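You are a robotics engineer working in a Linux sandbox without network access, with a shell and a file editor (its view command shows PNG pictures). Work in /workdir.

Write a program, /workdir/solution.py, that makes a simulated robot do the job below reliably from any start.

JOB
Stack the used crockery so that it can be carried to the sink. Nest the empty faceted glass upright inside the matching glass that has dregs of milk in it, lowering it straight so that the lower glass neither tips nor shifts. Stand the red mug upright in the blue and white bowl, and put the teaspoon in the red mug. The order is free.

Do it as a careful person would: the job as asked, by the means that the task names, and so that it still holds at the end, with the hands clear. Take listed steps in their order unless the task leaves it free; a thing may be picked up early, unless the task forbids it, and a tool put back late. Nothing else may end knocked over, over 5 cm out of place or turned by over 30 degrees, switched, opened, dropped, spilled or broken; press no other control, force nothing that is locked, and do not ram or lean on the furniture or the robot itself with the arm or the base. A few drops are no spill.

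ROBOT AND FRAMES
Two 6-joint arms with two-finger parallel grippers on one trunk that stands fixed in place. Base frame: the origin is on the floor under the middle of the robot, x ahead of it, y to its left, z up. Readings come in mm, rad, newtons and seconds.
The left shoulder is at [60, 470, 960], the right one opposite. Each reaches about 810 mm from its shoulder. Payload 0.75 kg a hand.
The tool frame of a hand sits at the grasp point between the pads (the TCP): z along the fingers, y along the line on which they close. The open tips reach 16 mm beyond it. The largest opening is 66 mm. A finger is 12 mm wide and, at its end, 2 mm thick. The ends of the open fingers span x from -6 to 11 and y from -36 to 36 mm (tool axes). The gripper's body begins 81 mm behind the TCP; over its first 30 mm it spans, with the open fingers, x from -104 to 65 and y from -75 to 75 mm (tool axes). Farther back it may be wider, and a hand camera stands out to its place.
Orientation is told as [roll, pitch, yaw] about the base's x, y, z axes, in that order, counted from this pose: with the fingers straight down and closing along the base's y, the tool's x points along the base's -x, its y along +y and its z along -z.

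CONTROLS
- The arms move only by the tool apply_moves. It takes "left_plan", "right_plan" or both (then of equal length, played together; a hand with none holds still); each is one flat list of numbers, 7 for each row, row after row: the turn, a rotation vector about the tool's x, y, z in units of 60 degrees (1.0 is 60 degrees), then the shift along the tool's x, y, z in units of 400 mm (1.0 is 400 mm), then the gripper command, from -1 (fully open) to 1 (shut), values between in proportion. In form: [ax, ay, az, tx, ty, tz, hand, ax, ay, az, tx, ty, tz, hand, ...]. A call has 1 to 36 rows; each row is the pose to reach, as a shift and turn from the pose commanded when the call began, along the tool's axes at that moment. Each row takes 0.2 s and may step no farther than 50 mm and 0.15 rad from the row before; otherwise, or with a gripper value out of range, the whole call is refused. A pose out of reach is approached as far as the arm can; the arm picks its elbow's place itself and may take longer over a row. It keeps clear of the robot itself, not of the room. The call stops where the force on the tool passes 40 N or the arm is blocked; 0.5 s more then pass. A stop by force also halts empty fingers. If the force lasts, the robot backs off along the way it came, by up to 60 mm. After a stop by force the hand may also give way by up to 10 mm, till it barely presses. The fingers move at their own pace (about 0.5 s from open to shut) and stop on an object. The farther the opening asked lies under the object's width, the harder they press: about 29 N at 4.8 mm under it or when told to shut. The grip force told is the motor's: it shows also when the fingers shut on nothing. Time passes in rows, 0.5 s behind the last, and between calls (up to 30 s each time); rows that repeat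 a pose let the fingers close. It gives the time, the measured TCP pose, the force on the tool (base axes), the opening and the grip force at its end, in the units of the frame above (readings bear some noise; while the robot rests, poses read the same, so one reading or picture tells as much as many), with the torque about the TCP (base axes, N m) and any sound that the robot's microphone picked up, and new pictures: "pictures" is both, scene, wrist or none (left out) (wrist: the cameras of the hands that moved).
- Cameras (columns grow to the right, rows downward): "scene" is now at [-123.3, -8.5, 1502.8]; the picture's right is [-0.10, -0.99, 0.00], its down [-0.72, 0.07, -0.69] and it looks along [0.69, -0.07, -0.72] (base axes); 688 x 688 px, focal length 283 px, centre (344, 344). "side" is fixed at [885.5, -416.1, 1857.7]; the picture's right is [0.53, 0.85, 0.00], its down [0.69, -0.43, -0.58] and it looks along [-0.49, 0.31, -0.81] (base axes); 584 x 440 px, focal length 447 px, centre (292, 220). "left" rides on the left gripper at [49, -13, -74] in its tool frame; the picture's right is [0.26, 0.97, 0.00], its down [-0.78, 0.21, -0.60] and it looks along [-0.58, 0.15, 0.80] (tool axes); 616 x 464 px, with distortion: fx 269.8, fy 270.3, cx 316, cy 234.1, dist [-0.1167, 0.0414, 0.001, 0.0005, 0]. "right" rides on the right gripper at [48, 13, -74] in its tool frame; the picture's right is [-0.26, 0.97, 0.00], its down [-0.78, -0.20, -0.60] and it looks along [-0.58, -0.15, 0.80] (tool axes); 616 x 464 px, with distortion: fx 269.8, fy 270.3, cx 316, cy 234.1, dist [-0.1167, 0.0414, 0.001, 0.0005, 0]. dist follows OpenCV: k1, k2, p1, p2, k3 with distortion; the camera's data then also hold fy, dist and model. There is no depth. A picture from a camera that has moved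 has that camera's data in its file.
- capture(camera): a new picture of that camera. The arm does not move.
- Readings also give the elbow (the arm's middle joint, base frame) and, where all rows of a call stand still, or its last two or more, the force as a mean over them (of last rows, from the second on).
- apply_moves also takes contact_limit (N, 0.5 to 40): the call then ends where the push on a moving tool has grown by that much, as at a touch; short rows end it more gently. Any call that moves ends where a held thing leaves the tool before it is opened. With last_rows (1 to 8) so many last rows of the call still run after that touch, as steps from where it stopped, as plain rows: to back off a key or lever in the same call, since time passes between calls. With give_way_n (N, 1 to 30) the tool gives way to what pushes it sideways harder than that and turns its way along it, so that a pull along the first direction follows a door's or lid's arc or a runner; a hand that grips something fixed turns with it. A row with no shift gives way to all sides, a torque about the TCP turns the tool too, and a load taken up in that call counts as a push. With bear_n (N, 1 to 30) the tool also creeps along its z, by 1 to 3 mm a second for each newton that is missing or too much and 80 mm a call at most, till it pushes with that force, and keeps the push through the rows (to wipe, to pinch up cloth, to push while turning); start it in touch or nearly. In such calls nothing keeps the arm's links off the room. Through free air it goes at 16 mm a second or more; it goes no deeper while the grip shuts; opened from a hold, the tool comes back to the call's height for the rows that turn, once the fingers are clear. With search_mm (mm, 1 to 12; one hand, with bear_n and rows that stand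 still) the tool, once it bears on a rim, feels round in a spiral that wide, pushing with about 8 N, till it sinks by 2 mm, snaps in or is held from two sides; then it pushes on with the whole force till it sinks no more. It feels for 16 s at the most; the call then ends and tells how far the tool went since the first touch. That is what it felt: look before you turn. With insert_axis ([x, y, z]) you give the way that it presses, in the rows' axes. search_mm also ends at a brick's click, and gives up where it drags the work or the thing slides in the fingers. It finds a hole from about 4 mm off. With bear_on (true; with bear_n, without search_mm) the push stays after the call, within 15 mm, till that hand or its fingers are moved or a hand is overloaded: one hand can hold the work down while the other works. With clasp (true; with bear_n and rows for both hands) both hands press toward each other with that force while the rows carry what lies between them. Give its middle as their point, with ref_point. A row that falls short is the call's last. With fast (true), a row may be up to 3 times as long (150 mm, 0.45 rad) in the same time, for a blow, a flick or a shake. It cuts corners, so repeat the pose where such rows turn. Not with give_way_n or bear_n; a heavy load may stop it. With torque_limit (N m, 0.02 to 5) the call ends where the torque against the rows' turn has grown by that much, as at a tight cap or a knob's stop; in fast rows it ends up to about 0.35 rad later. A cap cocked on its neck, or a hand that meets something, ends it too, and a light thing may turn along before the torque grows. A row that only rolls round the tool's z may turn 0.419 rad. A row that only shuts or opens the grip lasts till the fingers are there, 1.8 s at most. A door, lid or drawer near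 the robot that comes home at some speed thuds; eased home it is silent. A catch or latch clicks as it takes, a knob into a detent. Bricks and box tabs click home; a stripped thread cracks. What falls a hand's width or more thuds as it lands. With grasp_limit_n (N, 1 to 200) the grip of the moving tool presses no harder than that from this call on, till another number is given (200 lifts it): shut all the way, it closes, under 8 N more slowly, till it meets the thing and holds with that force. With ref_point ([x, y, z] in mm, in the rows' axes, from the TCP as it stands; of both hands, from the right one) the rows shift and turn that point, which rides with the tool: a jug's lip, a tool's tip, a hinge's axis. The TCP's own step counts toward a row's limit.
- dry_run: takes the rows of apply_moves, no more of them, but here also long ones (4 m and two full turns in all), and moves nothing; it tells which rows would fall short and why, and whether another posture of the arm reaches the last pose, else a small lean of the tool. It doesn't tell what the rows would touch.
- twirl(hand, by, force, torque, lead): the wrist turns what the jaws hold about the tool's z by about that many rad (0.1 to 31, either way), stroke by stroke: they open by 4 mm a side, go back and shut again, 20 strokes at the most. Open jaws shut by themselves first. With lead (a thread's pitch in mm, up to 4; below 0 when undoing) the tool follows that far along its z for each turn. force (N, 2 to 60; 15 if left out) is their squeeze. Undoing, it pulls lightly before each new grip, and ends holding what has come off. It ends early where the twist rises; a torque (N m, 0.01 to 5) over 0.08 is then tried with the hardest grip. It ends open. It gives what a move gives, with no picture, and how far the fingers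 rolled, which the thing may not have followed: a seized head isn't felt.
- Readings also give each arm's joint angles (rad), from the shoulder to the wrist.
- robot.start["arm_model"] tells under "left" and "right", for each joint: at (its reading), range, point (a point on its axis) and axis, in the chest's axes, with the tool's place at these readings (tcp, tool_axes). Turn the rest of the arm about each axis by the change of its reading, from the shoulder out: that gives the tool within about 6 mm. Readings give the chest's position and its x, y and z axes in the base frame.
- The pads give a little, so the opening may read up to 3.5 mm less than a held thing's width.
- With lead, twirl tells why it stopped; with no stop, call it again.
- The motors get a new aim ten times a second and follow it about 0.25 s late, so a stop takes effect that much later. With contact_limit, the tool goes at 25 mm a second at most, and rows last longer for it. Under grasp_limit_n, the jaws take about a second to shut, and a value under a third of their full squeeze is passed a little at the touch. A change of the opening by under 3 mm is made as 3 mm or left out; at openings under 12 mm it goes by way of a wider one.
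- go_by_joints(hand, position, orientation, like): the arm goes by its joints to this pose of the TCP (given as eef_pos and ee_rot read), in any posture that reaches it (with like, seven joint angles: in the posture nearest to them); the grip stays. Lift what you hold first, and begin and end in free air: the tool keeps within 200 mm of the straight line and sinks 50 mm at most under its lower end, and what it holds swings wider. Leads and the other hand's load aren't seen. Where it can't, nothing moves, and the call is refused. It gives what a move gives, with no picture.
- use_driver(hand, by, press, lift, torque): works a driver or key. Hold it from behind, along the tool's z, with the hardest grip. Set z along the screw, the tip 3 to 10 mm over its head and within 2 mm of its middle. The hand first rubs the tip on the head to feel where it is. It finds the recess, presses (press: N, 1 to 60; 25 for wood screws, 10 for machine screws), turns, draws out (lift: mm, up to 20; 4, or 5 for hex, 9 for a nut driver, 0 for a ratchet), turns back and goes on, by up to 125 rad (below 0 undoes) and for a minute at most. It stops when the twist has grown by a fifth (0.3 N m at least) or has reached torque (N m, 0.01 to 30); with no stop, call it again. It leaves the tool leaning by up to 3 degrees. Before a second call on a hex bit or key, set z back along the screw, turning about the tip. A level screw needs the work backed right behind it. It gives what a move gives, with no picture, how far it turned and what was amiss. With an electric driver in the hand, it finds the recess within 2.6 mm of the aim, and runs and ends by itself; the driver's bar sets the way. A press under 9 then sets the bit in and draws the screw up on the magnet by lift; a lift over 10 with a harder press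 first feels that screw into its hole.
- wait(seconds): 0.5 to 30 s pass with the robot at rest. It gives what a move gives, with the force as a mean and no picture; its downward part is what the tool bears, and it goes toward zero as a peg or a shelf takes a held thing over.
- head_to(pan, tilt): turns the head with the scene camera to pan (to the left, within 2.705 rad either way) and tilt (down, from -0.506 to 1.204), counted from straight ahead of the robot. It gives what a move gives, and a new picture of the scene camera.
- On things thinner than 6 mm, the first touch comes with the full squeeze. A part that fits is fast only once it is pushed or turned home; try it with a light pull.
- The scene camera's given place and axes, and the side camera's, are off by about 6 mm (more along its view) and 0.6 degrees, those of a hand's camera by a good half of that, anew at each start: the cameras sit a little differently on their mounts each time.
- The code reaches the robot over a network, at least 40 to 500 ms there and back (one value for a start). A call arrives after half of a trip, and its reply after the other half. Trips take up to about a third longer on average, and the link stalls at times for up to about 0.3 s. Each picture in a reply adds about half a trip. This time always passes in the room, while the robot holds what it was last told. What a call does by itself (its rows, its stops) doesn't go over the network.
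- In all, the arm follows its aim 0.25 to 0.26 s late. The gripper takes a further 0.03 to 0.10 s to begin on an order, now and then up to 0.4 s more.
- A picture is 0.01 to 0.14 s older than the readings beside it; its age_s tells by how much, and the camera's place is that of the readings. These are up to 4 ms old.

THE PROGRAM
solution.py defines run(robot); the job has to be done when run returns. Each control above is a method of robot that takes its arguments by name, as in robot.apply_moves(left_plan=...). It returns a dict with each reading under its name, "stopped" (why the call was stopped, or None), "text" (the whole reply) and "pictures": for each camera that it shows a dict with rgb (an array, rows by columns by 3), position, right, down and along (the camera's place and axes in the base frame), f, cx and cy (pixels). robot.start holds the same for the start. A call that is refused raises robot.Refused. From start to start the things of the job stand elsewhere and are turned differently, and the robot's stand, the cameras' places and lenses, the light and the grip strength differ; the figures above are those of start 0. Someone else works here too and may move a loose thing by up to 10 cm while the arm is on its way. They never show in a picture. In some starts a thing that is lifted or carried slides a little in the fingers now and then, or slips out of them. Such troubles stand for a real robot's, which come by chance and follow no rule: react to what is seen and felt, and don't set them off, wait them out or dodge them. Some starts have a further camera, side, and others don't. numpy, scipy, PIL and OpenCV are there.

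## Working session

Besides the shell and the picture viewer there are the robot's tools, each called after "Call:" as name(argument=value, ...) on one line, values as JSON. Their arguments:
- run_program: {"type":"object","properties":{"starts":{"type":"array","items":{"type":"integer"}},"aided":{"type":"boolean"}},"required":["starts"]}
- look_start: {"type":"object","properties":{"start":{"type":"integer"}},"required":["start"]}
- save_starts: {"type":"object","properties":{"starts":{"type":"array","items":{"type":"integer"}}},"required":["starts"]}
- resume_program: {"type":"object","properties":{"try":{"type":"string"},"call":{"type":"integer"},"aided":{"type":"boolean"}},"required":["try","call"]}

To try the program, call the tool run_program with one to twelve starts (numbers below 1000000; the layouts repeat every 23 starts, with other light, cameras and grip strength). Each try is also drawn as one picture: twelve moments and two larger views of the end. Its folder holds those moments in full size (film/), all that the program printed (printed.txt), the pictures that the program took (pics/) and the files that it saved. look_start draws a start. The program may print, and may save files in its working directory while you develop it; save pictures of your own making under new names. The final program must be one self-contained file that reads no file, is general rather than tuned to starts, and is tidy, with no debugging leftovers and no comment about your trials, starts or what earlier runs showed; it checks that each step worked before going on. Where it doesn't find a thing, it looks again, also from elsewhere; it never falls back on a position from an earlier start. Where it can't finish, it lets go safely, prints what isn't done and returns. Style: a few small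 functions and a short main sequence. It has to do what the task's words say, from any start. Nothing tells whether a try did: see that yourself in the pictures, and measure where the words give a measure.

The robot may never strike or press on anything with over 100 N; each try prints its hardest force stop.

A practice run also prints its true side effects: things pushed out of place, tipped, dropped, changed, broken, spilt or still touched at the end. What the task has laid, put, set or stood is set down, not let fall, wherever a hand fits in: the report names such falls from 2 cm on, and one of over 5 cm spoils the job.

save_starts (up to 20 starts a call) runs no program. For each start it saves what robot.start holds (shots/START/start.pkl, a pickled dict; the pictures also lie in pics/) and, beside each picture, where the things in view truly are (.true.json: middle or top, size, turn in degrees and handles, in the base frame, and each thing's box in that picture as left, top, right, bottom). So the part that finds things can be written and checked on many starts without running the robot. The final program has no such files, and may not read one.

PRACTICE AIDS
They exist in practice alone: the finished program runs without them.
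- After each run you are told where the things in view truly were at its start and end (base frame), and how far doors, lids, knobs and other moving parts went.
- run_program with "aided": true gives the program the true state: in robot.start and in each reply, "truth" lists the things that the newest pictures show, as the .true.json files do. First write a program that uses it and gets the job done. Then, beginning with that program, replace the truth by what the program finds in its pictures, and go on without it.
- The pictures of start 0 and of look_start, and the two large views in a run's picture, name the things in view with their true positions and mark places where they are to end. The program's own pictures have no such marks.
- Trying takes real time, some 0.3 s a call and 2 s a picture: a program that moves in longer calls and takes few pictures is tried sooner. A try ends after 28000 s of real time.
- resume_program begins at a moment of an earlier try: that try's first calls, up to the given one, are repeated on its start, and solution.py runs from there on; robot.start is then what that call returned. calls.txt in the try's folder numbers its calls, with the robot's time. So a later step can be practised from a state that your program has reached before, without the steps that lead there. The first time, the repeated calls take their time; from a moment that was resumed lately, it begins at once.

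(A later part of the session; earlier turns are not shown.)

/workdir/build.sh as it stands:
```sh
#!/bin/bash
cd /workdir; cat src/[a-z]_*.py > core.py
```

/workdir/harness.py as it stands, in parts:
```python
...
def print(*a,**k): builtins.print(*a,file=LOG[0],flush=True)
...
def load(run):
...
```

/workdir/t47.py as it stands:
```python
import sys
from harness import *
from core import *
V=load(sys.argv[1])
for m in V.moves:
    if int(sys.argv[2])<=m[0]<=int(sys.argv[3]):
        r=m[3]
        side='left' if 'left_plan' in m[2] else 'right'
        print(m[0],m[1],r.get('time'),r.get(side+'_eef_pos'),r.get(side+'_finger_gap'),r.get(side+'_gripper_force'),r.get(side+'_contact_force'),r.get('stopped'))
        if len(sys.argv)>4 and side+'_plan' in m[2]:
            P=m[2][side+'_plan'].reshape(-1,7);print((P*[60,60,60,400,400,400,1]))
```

Call:
run_program(starts=[1,5,12], aided=true)

```text
start 1: the program ran to its end; ended at 1067 s after 393 calls; force stops 1, the hardest at 40 N; side effects: bistro glass tipped; picture: runs/036_start1/film.png
truly, at the start (base frame, mm): faceted glass middle [385.0, -42.0, 965.0], turned 0.0 degrees; faceted glass middle [464.0, -300.0, 965.0], turned -175.0 degrees; mug middle [415.0, 207.0, 967.0], turned -90.0 degrees; cereal bowl middle [304.0, 398.0, 954.0], turned 148.0 degrees; teaspoon middle [267.0, 196.0, 927.0], turned -129.0 degrees; hob screw middle [536.0, -500.0, 923.0], turned -87.0 degrees; hob screw middle [540.0, -410.0, 928.0], turned -90.0 degrees; hob screw middle [562.0, -468.0, 923.0], turned 47.0 degrees; insulating tape middle [550.0, -630.0, 929.0], turned -90.0 degrees; spanner middle [525.0, 160.0, 924.0], turned -107.0 degrees; blanking cap middle [570.0, -280.0, 944.0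], turned -90.0 degrees; gas union middle [570.0, -280.0, 935.0], turned -90.0 degrees; spanner middle [545.0, 315.0, 923.0], turned -42.0 degrees; tool drawer middle [465.0, -431.0, 774.0], slid to 0.0 (shut 0.0, open 420.0); hob screw middle [654.0, -430.0, 932.0], turned -90.0 degrees; screw dish middle [670.0, -430.0, 933.0], turned -90.0 degrees
truly, at the end (base frame, mm): faceted glass middle [398.0, -177.0, 957.0], turned 20.0 degrees; faceted glass middle [485.0, -308.0, 965.0], turned -159.0 degrees; mug middle [314.0, 388.0, 980.0], turned -52.0 degrees; cereal bowl middle [306.0, 399.0, 954.0], turned 147.0 degrees; teaspoon middle [267.0, 196.0, 927.0], turned -129.0 degrees; black probe middle [495.0, 528.0, 926.0], turned -90.0 degrees; red probe middle [520.0, 528.0, 926.0], turned -90.0 degrees; plug fuse middle [569.0, 505.0, 923.0], turned -82.0 degrees; spanner middle [545.0, 315.0, 923.0], turned -42.0 degrees; cross-head screwdriver middle [500.0, -70.0, 934.0], turned 86.0 degrees; red test lead middle [558.0, 645.0, 923.0]; black test lead middle [534.0, 685.0, 923.0]; plug fuse middle [614.0, 530.0, 923.0], turned -82.0 degrees; blanking cap middle [570.0, -280.0, 944.0], turned -90.0 degrees; gas union middle [570.0, -280.0, 935.0], turned -90.0 degrees; hob screw middle [540.0, -410.0, 928.0], turned -90.0 degrees
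truly, parts that move: tool drawer slides from 0 (shut) to 420 (open) mm: 0 at the start, 0 to 0 on the way, 0 at the end; multimeter dial turns from -90 (shut) to 90 (open) degrees: 0 at the start, 0 to 0 on the way, 0 at the end
c144 Trouble: no hand can take the empty glass where it stands.
c229 Trouble: the empty glass is nowhere to be seen.
c237 Trouble: the right arm stopped in row 15 (right hand): the force on the tool passed its limit at 40 N (the readings are from after the stop); the commanded pose is now the measured one.
c237 NOT DONE empty glass
c276 Trouble: the red mug is not between the fingers.
c310 Trouble: the red mug is not between the fingers.
c330 Trouble: the red mug is no longer where it was.

start 5: the program ran to its end; ended at 483 s after 226 calls; force stops 0; side effects: none; picture: runs/036_start5/film.png
truly, at the start (base frame, mm): faceted glass middle [475.0, -188.0, 965.0], turned 166.0 degrees; faceted glass middle [446.0, -304.0, 965.0], turned 71.0 degrees; mug middle [538.0, 89.0, 967.0], turned -84.0 degrees; cereal bowl middle [467.0, 345.0, 954.0], turned 121.0 degrees; teaspoon middle [409.0, 88.0, 927.0], turned -105.0 degrees; black probe middle [645.0, 478.0, 926.0], turned -90.0 degrees; red probe middle [670.0, 478.0, 926.0], turned -90.0 degrees
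truly, at the end (base frame, mm): faceted glass middle [446.0, -304.0, 999.0], turned 84.0 degrees; faceted glass middle [446.0, -304.0, 965.0], turned 72.0 degrees; mug middle [469.0, 332.0, 981.0], turned -88.0 degrees; cereal bowl middle [469.0, 344.0, 954.0], turned 119.0 degrees; teaspoon middle [409.0, 88.0, 927.0], turned -105.0 degrees; black probe middle [645.0, 478.0, 926.0], turned -90.0 degrees
truly, parts that move: tool drawer slides from 0 (shut) to 420 (open) mm: 0 at the start, 0 to 0 on the way, 0 at the end; multimeter dial turns from -90 (shut) to 90 (open) degrees: 0 at the start, 0 to 0 on the way, 0 at the end
c171 Trouble: the red mug is no longer where it was.

start 12: the program ran to its end; ended at 693 s after 291 calls; force stops 0; side effects: none; picture: runs/036_start12/film.png
truly, at the start (base frame, mm): faceted glass middle [362.0, -86.0, 965.0], turned -98.0 degrees; faceted glass middle [560.0, -287.0, 965.0], turned 111.0 degrees; mug middle [519.0, 68.0, 967.0], turned -87.0 degrees; cereal bowl middle [443.0, 338.0, 954.0], turned 159.0 degrees; teaspoon middle [375.0, 121.0, 927.0], turned -87.0 degrees; hob screw middle [636.0, -500.0, 923.0], turned -87.0 degrees; hob screw middle [640.0, -410.0, 928.0], turned -90.0 degrees; hob screw middle [662.0, -468.0, 923.0], turned 47.0 degrees; insulating tape middle [650.0, -630.0, 929.0], turned -90.0 degrees
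truly, at the end (base frame, mm): faceted glass middle [559.0, -284.0, 992.0], turned -47.0 degrees; faceted glass middle [559.0, -285.0, 965.0], turned 107.0 degrees; mug middle [446.0, 325.0, 980.0], turned -84.0 degrees; cereal bowl middle [444.0, 338.0, 954.0], turned 158.0 degrees; teaspoon middle [375.0, 121.0, 927.0], turned -87.0 degrees; black probe middle [595.0, 528.0, 926.0], turned -90.0 degrees; red probe middle [620.0, 528.0, 926.0], turned -90.0 degrees; hob screw middle [636.0, -500.0, 923.0], turned -87.0 degrees; hob screw middle [640.0, -410.0, 928.0], turned -90.0 degrees; hob screw middle [662.0, -468.0, 923.0], turned 47.0 degrees
truly, parts that move: tool drawer slides from 0 (shut) to 420 (open) mm: 0 at the start, 0 to 0 on the way, 0 at the end; multimeter dial turns from -90 (shut) to 90 (open) degrees: 0 at the start, 0 to 0 on the way, 0 at the end
```

```bash
cd /workdir && cp core_028.py solution.py; for r in runs/036*; do echo $r; sed -n '/LA[IY]/,$p' $r/log.txt | grep -E "LA[IY]|SWIVEL|AXIS|Trouble|STOP|SOUND|NOT|IS_IN.*True" | sed 's/  */ /g; s/(\[8[0-9][0-9][^)]*)//' | cut -c1-90 | head -14; done
```

```text
runs/036_start1
LAID empty glass [ 386.8 -203.6 960.8] mouth -106
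Trouble: no hand can take the empty glass where it stands.
Trouble: the empty glass is nowhere to be seen.
 STOP 237 stopped in row 15 (right hand): the force on the tool passed its limit at 40 N (
Trouble: the right arm stopped in row 15 (right hand): the force on the tool passed its li
NOT DONE empty glass
 STOP 276 stopped in row 7 (left hand): the held thing left the tool; the commanded pose i
Trouble: the red mug is not between the fingers.
 STOP 310 stopped in row 7 (left hand): the held thing left the tool; the commanded pose i
Trouble: the red mug is not between the fingers.
Trouble: the red mug is no longer where it was.
 IS_IN v100 red mug True 1.0 [ 295.5 400.4 1026.3] yaw -48 tilt 6.6 [('facet', 398, -177, 
runs/036_start12
LAID empty glass [ 436. -124.4 960.8] mouth -177
 IS_IN v39 empty glass True 0.92 [ 551.2 -284.7 1037.3] yaw 0 tilt 1.0 [('facet', 559, -28
LAID red mug [465.9 147.7 959.6] mouth -167
 IS_IN v73 red mug True 1.0 [ 439.1 343. 1028.7] yaw -88 tilt 0.4 [('facet', 559, -284, 99
runs/036_start5
LAID empty glass [ 458.5 -186.4 960.8] mouth -130
 IS_IN v40 empty glass True 0.78 [ 445.2 -303.7 1042.6] yaw -0 tilt 3.2 [('facet', 446, -3
Trouble: the red mug is no longer where it was.
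 IS_IN v57 red mug True 1.0 [ 468.7 350.9 1028.7] yaw -92 tilt 2.7 [('facet', 446, -304, 9
```

```bash
cd /workdir && sed -n '/LAID empty/,/NOT DONE/p' runs/036_start1/log.txt | grep -E "located|Trouble|PLAN|STOP|glass with milk: .*tilt 0.0 d|tilt [6-9][0-9]\.[0-9] d" | cut -c1-165 | head -40; python3 t47.py 036_start1 230 238 | cut -c1-150; python3 - <<'E'
from harness import *
V=load('036_start1');last=None
for n,name,k,r in V.moves:
    t=[t['centre'] for t in r.get('truth',[]) if t['name']=='faceted glass' and t['centre'][1]<-270]
    if t and t!=last: print(n,name,t,r.get('right_eef_pos'));last=t
E
```

```text
 v16 c64 glass with milk: a=0.84 [ 484.4 -309.4 1010. ] yaw 0 tilt 0.0 d [-0.8  0.7  0. ] | err [-0.6 -1.4  0. ] true yaw -159.0 tilt 0
 v17 c68 glass with milk: a=0.78 [ 484.2 -308.7 1010. ] yaw 0 tilt 0.0 d [ 0.9  0.5 -0. ] | err [-0.8 -0.7 -0. ] true yaw -159.0 tilt 0
 v18 c70 glass with milk: a=0.67 [ 484.1 -309.1 1010. ] yaw 0 tilt 0.0 d [-0.1 -0.4  0. ] | err [-0.9 -1.1  0. ] true yaw -159.0 tilt 0
  located glass with milk [ 484.1 -309.1 1010. ] yaw 0 tilt 0.0 | err [-0.9 -1.1  0. ] true yaw -159.0 tilt 0
 v35 c129 empty glass: a=0.60 [ 414.2 -218.1  960.5] yaw -77 tilt 78.7 d [-1.2 -1.  -1.1] | err [ 16.2 -41.1 -41.5] true yaw 20.0 tilt 78
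 v35 c132 empty glass: a=0.62 [ 420.1 -180.5  960.5] yaw -136 tilt 75.9 d [ 1.7  1.  -1.8] | err [ 22.1  -3.5 -41.5] true yaw 20.0 tilt 78
 v38 c138 empty glass: a=0.87 [ 402.5 -203.4  960.5] yaw -95 tilt 80.1 d [ 0.2 -1.3 -0.2] | err [  4.5 -26.4 -41.5] true yaw 20.0 tilt 78
 v38 c140 empty glass: a=0.83 [ 402.7 -204.   960.5] yaw -83 tilt 80.3 d [-1.  -0.1 -0. ] | err [  4.7 -27.  -41.5] true yaw 20.0 tilt 78
 v38 c142 empty glass: a=0.86 [ 415.1 -209.4  960.5] yaw -63 tilt 85.8 d [ 0.6 -2.9  0.9] | err [ 17.1 -32.4 -41.5] true yaw 20.0 tilt 78
 v41 c144 empty glass: a=0.60 [ 415.  -213.8  960.5] yaw -59 tilt 88.3 d [-0.1 -4.4  0. ] | err [ 17.  -36.8 -41.5] true yaw 20.0 tilt 78
  located empty glass [ 415.  -213.8  960.5] yaw -59 tilt 88.3 | err [ 17.  -36.8 -41.5] true yaw 20.0 tilt 78
Trouble: no hand can take the empty glass where it stands.
 v42 c147 glass with milk: a=0.89 [ 484.7 -309.9 1010. ] yaw -0 tilt 0.0 d [0.1 0.3 0. ] | err [-0.3 -1.9  0. ] true yaw -159.0 tilt 0
 v43 c149 glass with milk: a=0.78 [ 486.  -310.7 1010. ] yaw -0 tilt 0.0 d [ 1.3 -0.9 -0. ] | err [ 1.  -2.7 -0. ] true yaw -159.0 tilt 0
  located glass with milk [ 486.  -310.7 1010. ] yaw -0 tilt 0.0 | err [ 1.  -2.7 -0. ] true yaw -159.0 tilt 0
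 v66 c221 empty glass: a=0.67 [ 470.3 -312.2  960.5] yaw -179 tilt 68.3 d [ 2.4  1.2 -1.3] | err [-14.7  -4.2 -49.5] true yaw -159.0 tilt 0
 v66 c221 empty glass: a=0.72 [ 475.7 -312.7  950.9] yaw -172 tilt 66.2 d [ 10.6   2.6 -11.3] | err [ -9.3  -4.7 -59.1] true yaw -159.0 tilt 0
 v66 c221 empty glass: a=0.64 [ 478.7 -297.4  960.5] yaw 119 tilt 75.4 d [ 0.4 -1.2 -0.8] | err [ -6.3  10.6 -49.5] true yaw -159.0 tilt 0
Trouble: the empty glass is nowhere to be seen.
   STOP 237 stopped in row 15 (right hand): the force on the tool passed its limit at 40 N (the readings are from after the stop); the commanded pose is now the meas
Trouble: the right arm stopped in row 15 (right hand): the force on the tool passed its limit at 40 N (the readings are from after the stop); the commanded pose is n
230 apply_moves 726.8 [377.8, -448.2, 1142.4] 65.9 0.0 [11.7, 4.2, -1.9] None
231 apply_moves 731.8 [255.4, -467.3, 1025.5] 65.9 0.1 [-3.7, -8.8, -1.2] None
232 capture None None None None None None
233 apply_moves 736.7 [249.6, -532.9, 1077.6] 65.9 0.0 [0.6, 12.3, -0.5] None
234 apply_moves 737.8 [245.5, -529.1, 1077.4] 65.9 0.0 [-1.6, -16.8, 0.4] None
235 capture None None None None None None
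236 apply_moves 741.6 [246.8, -527.7, 1081.5] 65.9 0.0 [6.8, 9.4, 0.9] None
237 apply_moves 745.0 [240.2, -499.6, 1026.5] 65.9 0.0 [-1.3, 0.8, 2.7] stopped in row 15 (right hand): the force on the tool passed its limit at 40 N
238 apply_moves 746.5 [244.7, -425.8, 1083.7] 65.9 0.1 [-1.6, -8.9, 2.8] None
1 head_to [[464.0, -300.0, 965.0]] [300.5, -470.4, 1158.8]
58 apply_moves [[485.0, -308.0, 965.0]] [396.9, -222.7, 1007.4]
```

```bash
cd /workdir && ls && wc -l core.py core_028.py solution.py && cmp solution.py core_028.py
```

```text
__pycache__
ba.py
build.sh
core.py
core_028.py
core_new.py
core_old.py
core_prev.py
crop2.py
crops.py
dev.py
dev_lay.py
dev_replay.py
dev_resume.py
dev_short.py
dev_solution.py
dev_topple.py
ed.py
harness.py
kin.py
lm.py
lv.py
mont.py
p1.py
p10.py
p11.py
p2.py
p3.py
p4.py
p5.py
p6.py
p7.py
p8.py
p9.py
pics
replay.json
runs
sh.sh
shots
solution.py
src
src_bak10
src_bak11
src_bak5
src_bak6
src_bak7
src_bak8
src_bak9
start0
t1.py
t10.py
t11.py
t12.py
t13.py
t14.py
t15.py
t16.py
t17.py
t18.py
t19.py
t2.py
t20.py
t21.py
t22.py
t23.py
t24.py
t25.py
t26.py
t27.py
t28.py
t29.py
t3.py
t30.py
t31.py
t32.py
t33.py
t34.py
t35.py
t36.py
t37.py
t38.py
t39.py
t4.py
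t40.py
t41.py
t42.py
t43.py
t44.py
t45.py
t46.py
t47.py
t48.py
t49.py
t5.py
t50.py
t51.py
t52.py
t53.py
t54.pkl
t54.py
t55.py
t56.py
t57.pkl
t57.py
t58.py
t59.py
t6.py
t60.py
t61.py
t62.py
t63.py
t64.py
t65.py
t66.py
t67.py
t68.py
t69.py
t7.py
t70.py
t71.py
t72.py
t73.py
t74.py
t75.py
t76.py
t77.py
t8.py
t9.py
tab.py
v
vis.py
  1323 core.py
  1273 core_028.py
  1273 solution.py
  3869 total
```

```bash
cd /workdir && ./build.sh; sed -n 1,480p core.py
```

```text
"""Stack the used crockery: glass into glass, mug into bowl, teaspoon into mug.

The head camera finds the things roughly. Each hand then works by its own camera, whose true
pose it gets from the grain of the counter, because the arms' readings are some degrees off.
Lengths are in mm, angles in rad, and poses are 4x4 matrices in the base frame.
"""
import itertools
from dataclasses import dataclass

import cv2
import numpy as np
from scipy.optimize import least_squares
from scipy.spatial.transform import Rotation

COUNTER = 920.0
UP = np.array([0.0, 0.0, 1.0])
DEG = np.pi / 180


class Trouble(Exception):
    """A step did not work out."""


# ---------------------------------------------------------------- geometry

def pose(position=(0, 0, 0), turn=(0, 0, 0)):
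    """Pose from a position and a rotation vector."""
    T = np.eye(4)
    T[:3, :3] = cv2.Rodrigues(np.array(turn, float))[0]
    T[:3, 3] = position
    return T


def poses_at(points):
    poses = np.tile(np.eye(4), points.shape[:-1] + (1, 1))
    poses[..., :3, 3] = points
    return poses


def turn_x(angle):
    return pose(turn=(angle, 0, 0))


def turn_y(angle):
    return pose(turn=(0, angle, 0))


def turn_z(angle):
    return pose(turn=(0, 0, angle))


def turns(degrees):
    """Turns about z all the way round, so many degrees apart."""
    return np.array([turn_z(angle * DEG) for angle in range(0, 360, degrees)])


def turn_of(T):
    return Rotation.from_matrix(T[:3, :3]).as_rotvec()


def carry(T, points):
    return np.asarray(points) @ T[:3, :3].T + T[:3, 3]


def carry_all(poses, points):
    """The points as each of these poses carries them."""
    return np.einsum("nij,...j->n...i", poses[:, :3], np.insert(points, 3, 1, axis=-1))


def nudged(T, change):
    """T shifted by change[:3] and turned about its own origin by change[3:] (base axes)."""
    out = pose(turn=change[3:]) @ T
    out[:3, 3] = T[:3, 3] + change[:3]
    return out


def raised(T, height):
    return pose(UP * height) @ T


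def difference(T, base):
    """The change that nudges base to T."""
    return np.r_[T[:3, 3] - base[:3, 3], turn_of(T @ inv(base))]


def heading(vector):
    return np.arctan2(vector[1], vector[0])


def is_askew(T):
    return T[2, 2] < np.cos(14 * DEG)


def spokes(count):
    angles = np.arange(count) * 2 * np.pi / count
    return np.stack([np.cos(angles), np.sin(angles), 0 * angles], -1)


def level_grid(middle, half, height, step):
    """Points of a level square or rectangle; rows run along x and columns along y."""
    x, y = (m + np.arange(-h, h + step / 2, step) for m, h in zip(middle, np.ones(2) * half))
    return np.stack(np.broadcast_arrays(x[:, None], y, height), -1)


inv, norm = np.linalg.inv, np.linalg.norm
FINGERS_DOWN = turn_y(np.pi)


# ---------------------------------------------------------------- arm

UPPER_ARM, FOREARM, WRIST_TO_TCP, ELBOW_OFFSET = 305.9, 300.0, 200.0, 0.1974
WRIST_REACH = 577.0
JOINT_LOW = np.array([-2.0, -1.2, 0.8, -2.9, 0.2, -2.95])
JOINT_HIGH = np.array([2.0, 1.15, 2.75, 2.9, 2.12, 2.95])


def shoulder(side):
    return np.array([60.0, 470.0 if side == "left" else -470.0, 960.0])


def wrist(side, T):
    """Where the wrist is at this tool pose, seen from the shoulder."""
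    return T[..., :3, 3] - WRIST_TO_TCP * T[..., :3, 2] - shoulder(side)


def forward(side, joints):
    """Tool pose at six joint angles, counted as on the right arm."""
    pan, lift, elbow, roll, pitch, spin = joints
    return (pose(shoulder(side)) @ turn_z(pan) @ turn_y(lift + ELBOW_OFFSET) @ pose(UP * UPPER_ARM)
            @ turn_y(elbow - ELBOW_OFFSET) @ pose(UP * FOREARM)
            @ turn_z(roll) @ turn_y(pitch) @ turn_z(spin) @ pose(UP * WRIST_TO_TCP))


def inverse(side, T):
    """Joint angles for a tool pose, or for each in a list; beyond its reach the arm comes out straight."""
    x, y, z = wrist(side, T).T
    cosine = (x * x + y * y + z * z - UPPER_ARM ** 2 - FOREARM ** 2) / (2 * UPPER_ARM * FOREARM)
    pan, bend = np.arctan2(y, x), np.arccos(np.clip(cosine, -1, 1))
    lift = np.arctan2(np.hypot(x, y), z) - np.arctan2(FOREARM * np.sin(bend), UPPER_ARM + FOREARM * cosine)
    M = (Rotation.from_euler("ZY", np.transpose([pan, lift + bend])).inv().as_matrix() @ T[..., :3, :3]).T
    return np.transpose([pan, lift - ELBOW_OFFSET, bend + ELBOW_OFFSET, np.arctan2(M[2, 1], M[2, 0]),
                         np.arccos(np.clip(M[2, 2], -1, 1)), np.arctan2(M[1, 2], -M[0, 2])])


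# ---------------------------------------------------------------- pictures

GREY = (1 / 3, 1 / 3, 1 / 3)


class View:
    """A picture, as logarithms of its colours with nan where it is masked, and its camera."""

    def __init__(self, picture):
        self.tone = np.log(picture["rgb"].astype(np.float32) + 10)
        self.focal = np.array([picture["f"], picture.get("fy", picture["f"])])
        self.centre = np.array([picture["cx"], picture["cy"]]) - 0.5
        self.dist = picture.get("dist", np.zeros(5))
        self.camera = pose(picture["position"])
        axes = np.array([picture["right"], picture["down"], picture["along"]]).T
        self.camera[:3, :3] = Rotation.from_matrix(axes).as_matrix()

    def pixels(self, points):
        x, y, z = np.moveaxis(carry(inv(self.camera), points).astype(np.float32), -1, 0)
        x, y = x / np.maximum(z, 1), y / np.maximum(z, 1)
        k1, k2, p1, p2, k3 = self.dist
        r2 = np.minimum(x * x + y * y, 4)
        gain = 1 + r2 * (k1 + r2 * (k2 + r2 * k3)) + 2 * (p1 * y + p2 * x)
        return np.stack([x * gain + p2 * r2, y * gain + p1 * r2], -1) * self.focal + self.centre

    def sample(self, points, mix=GREY):
        """This mix of the colours, or these columns of mixes, where the points appear."""
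        pixels = self.pixels(points).astype(np.float32)
        flat = np.resize(pixels, (pixels.size // 2000 + 1, 1000, 2))
        values = cv2.remap(self.tone, flat, None, cv2.INTER_LINEAR, borderValue=(np.nan,) * 3)
        return values.reshape(-1, 3)[:pixels.size // 2].reshape(pixels.shape[:-1] + (3,)) @ np.float32(mix)

    def pixel_size(self, point):
        return norm(point - self.camera[:3, 3]) / self.focal[0]

    def behind(self, point, height):
        """Where the line of sight through a point has this height."""
        sight = point - self.camera[:3, 3]
        return point + sight * (height - point[2]) / sight[2]

    def hide(self, points):
        """Mask what lies within the outline of these points."""
        cv2.fillConvexPoly(self.tone, cv2.convexHull(self.pixels(points).astype(np.int32)), (np.nan,) * 3)


def finger_points(gap, slack=0.0, step=6.0):
    """Corners of cuts through both fingers in the tool frame: (finger, cut, corner, xyz)."""
    back = np.arange(-slack, 72, step)
    cuts = [[(3.5 + edge * (5 + flare * b + slack), gap / 2 + thick * b + out, 16 - b)
             for flare, thick, out in ((0.36, 0.08, -slack), (0.2, 0.5, 2 + slack))
             for edge in (-1, 1)] for b in back]
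    return np.array([cuts, np.multiply(cuts, (1, -1, 1))])


def hand_view(picture, tool, mount, gap):
    """A hand camera's view with the tool at this pose, and the fingers masked."""
    view = View(picture)
    view.camera = tool @ mount
    for finger in finger_points(gap, slack=1.5):
        for near, far in zip(finger, finger[1:]):
            view.hide(carry(tool, np.r_[near, far]))
    return view


def calibrate_mount(pictures, mount):
    """The camera's true pose on the hand, from the outline of the wide open fingertips."""
    corners = np.array([(-11.9, 36.5, -12.4), (-1.5, 33.2, 16), (8.8, 33.2, 16), (9, 34.5, 16),
                        (12.2, 46.6, -5.2)])
    edges = [(corners[0], corners[1], (-1, -1, 0)), (corners[1], corners[2], (0, -1, 0)),
             (corners[3], corners[4], (1, 0, 0))]
    outline = np.array([[(a + (b - a) * t + np.multiply(out, s)) * (1, side, 1)
                         for a, b, out in edges for t in np.linspace(0.1, 0.9, 8) for side in (1, -1)]
                        for s in (-0.6, 0.6)])
    views = [View(picture) for picture in pictures]
    for view in views:
        view.camera = mount
    best = np.zeros(3)
    for step, count in ((1.0, 11), (0.25, 5)):
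        shifts = best + step * np.array(list(itertools.product(range(-count, count + 1), repeat=3)))
        score = 0
        for view in views:
            inside, outside = view.sample(outline[:, None] - shifts[:, None], np.eye(3))
            score = score + np.minimum(np.nan_to_num(norm(outside - inside, axis=-1)), 0.4).mean(1)
        best = shifts[np.argmax(score)]
    return pose(best) @ mount


def grain(view, points):
    """The counter's fine grain at a grid of points, and where it can be seen."""
    grey = view.sample(points)
    seen = cv2.erode(np.isfinite(grey).astype(np.uint8), np.ones((7, 7)))
    grey = np.nan_to_num(grey, nan=4.5)
    detail = cv2.GaussianBlur(grey, (0, 0), 0.8) - cv2.GaussianBlur(grey, (0, 0), 3.0)
    return np.clip(detail, -0.08, 0.08), seen


def match_grain(a, b, edge, reach, patch=11):
    """Spots of the counter that both views show, as rays in the frames of their cameras."""
    middle = (a.camera[:3, 3] + b.camera[:3, 3]) / 2
    step = max(a.camera[2, 3] - COUNTER, b.camera[2, 3] - COUNTER) / a.focal[0]
    points = level_grid(middle, 320 * step, COUNTER, step)
    (first, first_seen), (second, second_seen) = grain(a, points), grain(b, points)
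    usable = cv2.erode(first_seen & second_seen & (points[..., 0] > edge + 10), np.ones((2 * patch + 1,) * 2))
    wide = patch + int(reach / step)
    pairs = []
    for i, j in itertools.product(range(wide, len(points) - wide, 16), repeat=2):
        if not usable[i, j]:
            continue
        fit = cv2.matchTemplate(second[i - wide:i + wide + 1, j - wide:j + wide + 1],
                                first[i - patch:i + patch + 1, j - patch:j + patch + 1],
                                cv2.TM_CCOEFF_NORMED)
        u, v = np.unravel_index(fit.argmax(), fit.shape)
        if fit[u, v] > 0.45 and 0 < min(u, v) and max(u, v) < len(fit) - 1:
            shift = np.array([u + peak_offset(*fit[u - 1:u + 2, v]), v + peak_offset(*fit[u, v - 1:v + 2])])
            pairs.append((points[i, j], points[i, j] + np.r_[shift - wide + patch, 0] * step))
    if len(pairs) < 15:
        return None
    pairs = np.array(pairs)
    _, good = cv2.findHomography(pairs[:, 0, :2].copy(), pairs[:, 1, :2].copy(), cv2.RANSAC, 0.7 * step)
    if good is None or good.sum() < 15:
        return None
    pairs = pairs[good.ravel() > 0][::good.sum() // 80 + 1]
    return carry(inv(a.camera), pairs[:, 0]), carry(inv(b.camera), pairs[:, 1])


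def peak_offset(before, peak, after):
    return 0.5 * (before - after) / np.minimum(before - 2 * peak + after, -1e-6)


class Survey:
    """An arm's true geometry: the errors of its joints and of its camera's seat are fitted so
    that its pictures agree on the level counter."""

    DOUBT = np.repeat([1.5 * DEG, 2.5 * DEG, 1.5, 0.5 * DEG], 3)

    def __init__(self, side, mount, edge):
        self.side, self.mount, self.edge = side, mount, edge
        self.errors = np.zeros(12)
        self.views, self.readings, self.matches = [], [], {}

    def tool(self, joints):
        """The true tool pose at these joint readings."""
        return forward(self.side, joints + self.errors[:6]) @ pose(*self.errors[6:].reshape(2, 3))

    def joints(self, tool):
        """The joint readings at this true tool pose."""
        return inverse(self.side, tool @ inv(pose(*self.errors[6:].reshape(2, 3)))) - self.errors[:6]

    def add(self, view, joints):
        """Take in a view and tie it to some earlier ones, as far as they fit."""
        apart = [norm(difference(view.camera, old.camera) * (1, 1, 1, 30, 30, 30)) for old in self.views]
        order = [i for i in np.argsort(apart) if 25 < apart[i] < 300]
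        new = len(self.views)
        self.views.append(view)
        self.readings.append(joints)
        for reach in (16, 4) if order else ():
            for old in order[:2] + order[2:][len(order) // 3:][:1]:
                rays = match_grain(self.views[old], view, self.edge, reach)
                if rays is not None:
                    self.matches[old, new] = rays
            self.adjust()
        while self.matches:
            strains = [np.sqrt(np.mean(off ** 2)) for off in self.misfits(self.errors)[2:]]
            if max(strains) < 1.2:
                break
            del self.matches[list(self.matches)[np.argmax(strains)]]
            self.adjust()

    def misfits(self, errors):
        """How unlikely these errors are in themselves, and how many pixels each match is off."""
        self.errors, parts = errors, []
        tools = [self.tool(joints) for joints in self.readings]
        for view, tool in zip(self.views, tools):
            view.camera = tool @ self.mount
        for (i, j), (rays, seen) in self.matches.items():
            a, b = self.views[i], self.views[j]
            rays = rays @ a.camera[:3, :3].T
            spots = carry(inv(b.camera), a.camera[:3, 3] + rays * (COUNTER - a.camera[2, 3]) / rays[:, 2:])
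            parts.append(((spots[:, :2] / spots[:, 2:] - seen[:, :2] / seen[:, 2:]) * b.focal).ravel())
        shift = (tools[0] - forward(self.side, self.readings[0]))[:3, 3]
        return [errors / self.DOUBT, shift / 4] + parts

    def adjust(self):
        fit = least_squares(lambda share: np.concatenate(self.misfits(share * self.DOUBT)),
                            self.errors / self.DOUBT, max_nfev=5)
        self.misfits(fit.x * self.DOUBT)


# ---------------------------------------------------------------- finding things

@dataclass(frozen=True)
class Ring:
    """A circle that shows on a vessel, so deep under the rim: a dark line of some width, or
    else a step in brightness. One behind opaque walls shows only through a mouth of some radius."""
    radius: float
    mix: tuple
    clear: float
    line: float = 0.0
    depth: float = 0.0
    mouth: float = 0.0

    def contrast(self, view, rims, rays, offsets=0.0):
        """How the circle stands out along these rays, with 1 for clearly and nan for hidden."""
        outward = (rims[..., :3, :3] @ rays[..., None])[..., 0]
        points = rims[..., :3, 3] - self.depth * rims[..., :3, 2] + (self.radius + offsets) * outward
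        middle = points.reshape(-1, 3).mean(0)
        across = np.cross(np.cross(rims[..., :3, 2], outward), view.camera[:3, 3] - middle)
        width = max(self.line or 1.2, (1.6 if self.line else 1.2) * view.pixel_size(middle))
        across *= width / norm(across, axis=-1, keepdims=True)
        steps = (-1, -0.25, 0.25, 1) if self.line else (-1, 1)
        inner, *on, outer = view.sample(np.array([points + s * across for s in steps]), self.mix)
        contrast = (np.minimum(inner, outer) - sum(on) / 2 if self.line else inner - outer) / self.clear
        if self.mouth:
            eye = view.camera[:3, 3] - rims[..., :3, 3]
            height = (eye * rims[..., :3, 2]).sum(-1, keepdims=True)
            entry = eye + (points - view.camera[:3, 3]) * height / (height + self.depth)
            contrast = np.where(norm(entry, axis=-1) < self.mouth, contrast, np.nan)
        return contrast

    def score(self, view, rims):
        """The share of the circle that stands out, for each of these poses of the rim."""
        total = seen = 0
        for spoke in spokes(36):
            contrast = self.contrast(view, rims, spoke)
            total, seen = total + np.nan_to_num(np.clip(contrast, -0.3, 1)), seen + np.isfinite(contrast)
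        return total / np.maximum(seen, 18)

    def trace(self, view, rim, reach):
        """Spots within reach of the circle at which it stands out, and how many were looked for."""
        rays, offsets = spokes(90), np.linspace(-reach, reach, 33)
        contrast = cv2.GaussianBlur(self.contrast(view, rim, rays[:, None], offsets[:, None]), (9, 1), 0)
        seen, peak = np.isfinite(contrast).all(1), np.nan_to_num(contrast).argmax(1)
        found = seen & (np.nan_to_num(contrast).max(1) > 0.4) & (peak > 0) & (peak < 32)
        return carry(rim, rays * (self.radius + offsets[peak, None]) - UP * self.depth)[found], seen.sum()

    def misses(self, view, rim, spots):
        """By how much the lines of sight to these spots miss the circle."""
        back = pose(UP * self.depth) @ inv(rim)
        eye = carry(back, view.camera[:3, 3])
        lines = carry(back, spots) - eye
        return norm(eye - lines * eye[2] / lines[:, 2:], axis=1) - self.radius


def fit_rim(view, rings, rim, doubt):
    """The pose near rim at which the rings fit best, given how far each of its six parts may
    be off, and the share that agrees with it of what shows of the first ring, or of the first two."""
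    noise, share = max(1.0, view.pixel_size(rim[:3, 3])), np.zeros(6)

    def moved(share):
        return rim @ pose(*(share * doubt).reshape(2, 3))

    for reach in (4, 2.5, 2):
        traces = [ring.trace(view, moved(share), reach * noise) for ring in rings]

        def misfit(share):
            return np.concatenate([ring.misses(view, moved(share), spots) / noise
                                   for ring, (spots, _) in zip(rings, traces)] + [2 * share])

        share = least_squares(misfit, share, loss="soft_l1").x
    hits, tries = np.cumsum([((abs(ring.misses(view, moved(share), spots)) < 1.5 * noise).sum(), looked_for)
                             for ring, (spots, looked_for) in zip(rings[:2], traces)], 0).T
    return moved(share), max(hits / np.maximum(tries, 30))


def scattered(doubt, spread, count=3000):
    """Small changes of a pose, from none up to so many times the doubt in its six parts."""
    changes = np.random.default_rng(0).normal(size=(count, 6)) * doubt * np.linspace(0, spread, count)[:, None]
    poses = poses_at(changes[:, :3])
    poses[:, :3, :3] = Rotation.from_rotvec(changes[:, 3:]).as_matrix()
    return poses


GLASS_RIM = Ring(40.4, GREY, 0.17, line=3.0)
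GLASS_LEDGE = Ring(36.0, GREY, 0.17, line=2.2, depth=22)
GLASS_FLOOR = Ring(27.3, GREY, 0.15, line=2.0, depth=80)
MILK = Ring(27.0, GREY, 0.5)
MUG_RIM = Ring(38.3, (0, 0.5, 0.5), 0.5)
MUG_FLOOR = Ring(33.7, GREY, -0.15, depth=84.5, mouth=34)
BOWL_RIM = Ring(74.0, (1, 0, 0), 0.5)
RED, BLUE = (1.7, -0.85, -0.85), (-10, 0, 10)
MILK_LEVEL = COUNTER + 17


def peaks(score, poses, apart, count=12):
    """The highest local peaks of a map of scores, each with its pose."""
    tops = score >= cv2.dilate(score, np.ones((2 * apart + 1,) * 2))
    return sorted(zip(score[tops], poses[tops]), key=lambda peak: -peak[0])[:count]


def spoon_edges():
    """Points on the outlines of the spoon's handle and of its bowl, each with its way outward."""
    x, turn = np.r_[-69, -68.3, -66.5, np.linspace(-63, 19, 13)], np.linspace(2.7, 0, 16)
    half = np.interp(x, (-69, -68.3, -66.5, -63, -50, 10), (0, 2, 3.6, 4.3, 4.1, 2.2))
    x, half = np.array([x, 47 + 23 * np.cos(turn)]), np.array([half, 14.3 * np.sin(turn)])
    points = np.stack([x, half, np.interp(x, (-70, -50, 15, 30, 70), (2.5, 3.5, 13, 10, 9))], -1)
    out = np.cross(UP, np.gradient(points, axis=1))
    out /= norm(out, axis=-1, keepdims=True)
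    return [np.concatenate([part, part * (1, -1, 1)], 1) for part in (points, out)]


def sharpness(view, poses, edges, clear, unseen):
    """How much of each of these outlines shows as a change of colour, for each pose of their thing."""
    points, out = edges
    width = max(0.7, view.pixel_size(poses[0, :3, 3]))
    inside, outside = (view.sample((points + side * width * out) @ poses[:, None, :3, :3].swapaxes(2, 3)
                                   + poses[:, None, None, :3, 3], np.eye(3)) for side in (-1, 1))
    return np.nan_to_num(np.minimum(norm(outside - inside, axis=-1) / clear, 1), nan=unseen).mean(-1)


def oddness(view, points, step):
    """From 0 to 1, how unlike the counter round it each point of a level grid looks."""
    colours = view.sample(points, np.array([GREY, (-3, 3, 0), (0, 2, -2)]).T)
    seen = np.isfinite(colours).all(-1)
    colours = np.nan_to_num(colours - np.ma.median(np.ma.masked_invalid(colours), 1, keepdims=True).filled(0))
    around = cv2.medianBlur(np.clip(128 + 80 * colours, 0, 255).astype(np.uint8), int(25 / step) * 2 + 1)
    odd = norm(cv2.GaussianBlur(colours, (0, 0), 1.2 / step) - (around - 127.5) / 80, axis=-1)
    return np.where(seen, np.clip(odd / np.median(odd[seen]) / 3 - 0.4, 0, 1), 0.15).astype(np.float32)


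def match_spoon(view, middle, reach):
    """Poses round a point at which something like a handle and a bowl lies, the likeliest first."""
    step, half = max(1.5, 0.6 * view.pixel_size(middle)), 100
    points = level_grid(middle, np.add(reach, half), COUNTER, step)
    odd, size, eye = oddness(view, points, step), int(half / step), view.camera[:3, 3] - middle
    scores = []
    for turn in turns(5):
        score = 1
        for edge, out, depths in zip(*spoon_edges(), ((-2.5, -2), (-9, -5, -2))):
            kernel = np.zeros((2 * size + 1,) * 2, np.float32)
            for offset, weight in [(depth, 1 / len(depths)) for depth in depths] + [(5, -0.5), (7, -0.5)]:
                spots = eye + (carry(turn, edge + offset * out) - eye) * eye[2] / (eye[2] - edge[:, 2:])
                cells = np.clip(np.rint(spots[:, :2].T / step).astype(int), -size, size) + size
                np.add.at(kernel, tuple(cells), weight)
            score = score * np.maximum(cv2.filter2D(odd, -1, kernel), 0)[size:-size, size:-size]
        scores.append(score)
    poses = poses_at(points[size:-size, size:-size]) @ turns(5)[np.argmax(scores, 0)]
```

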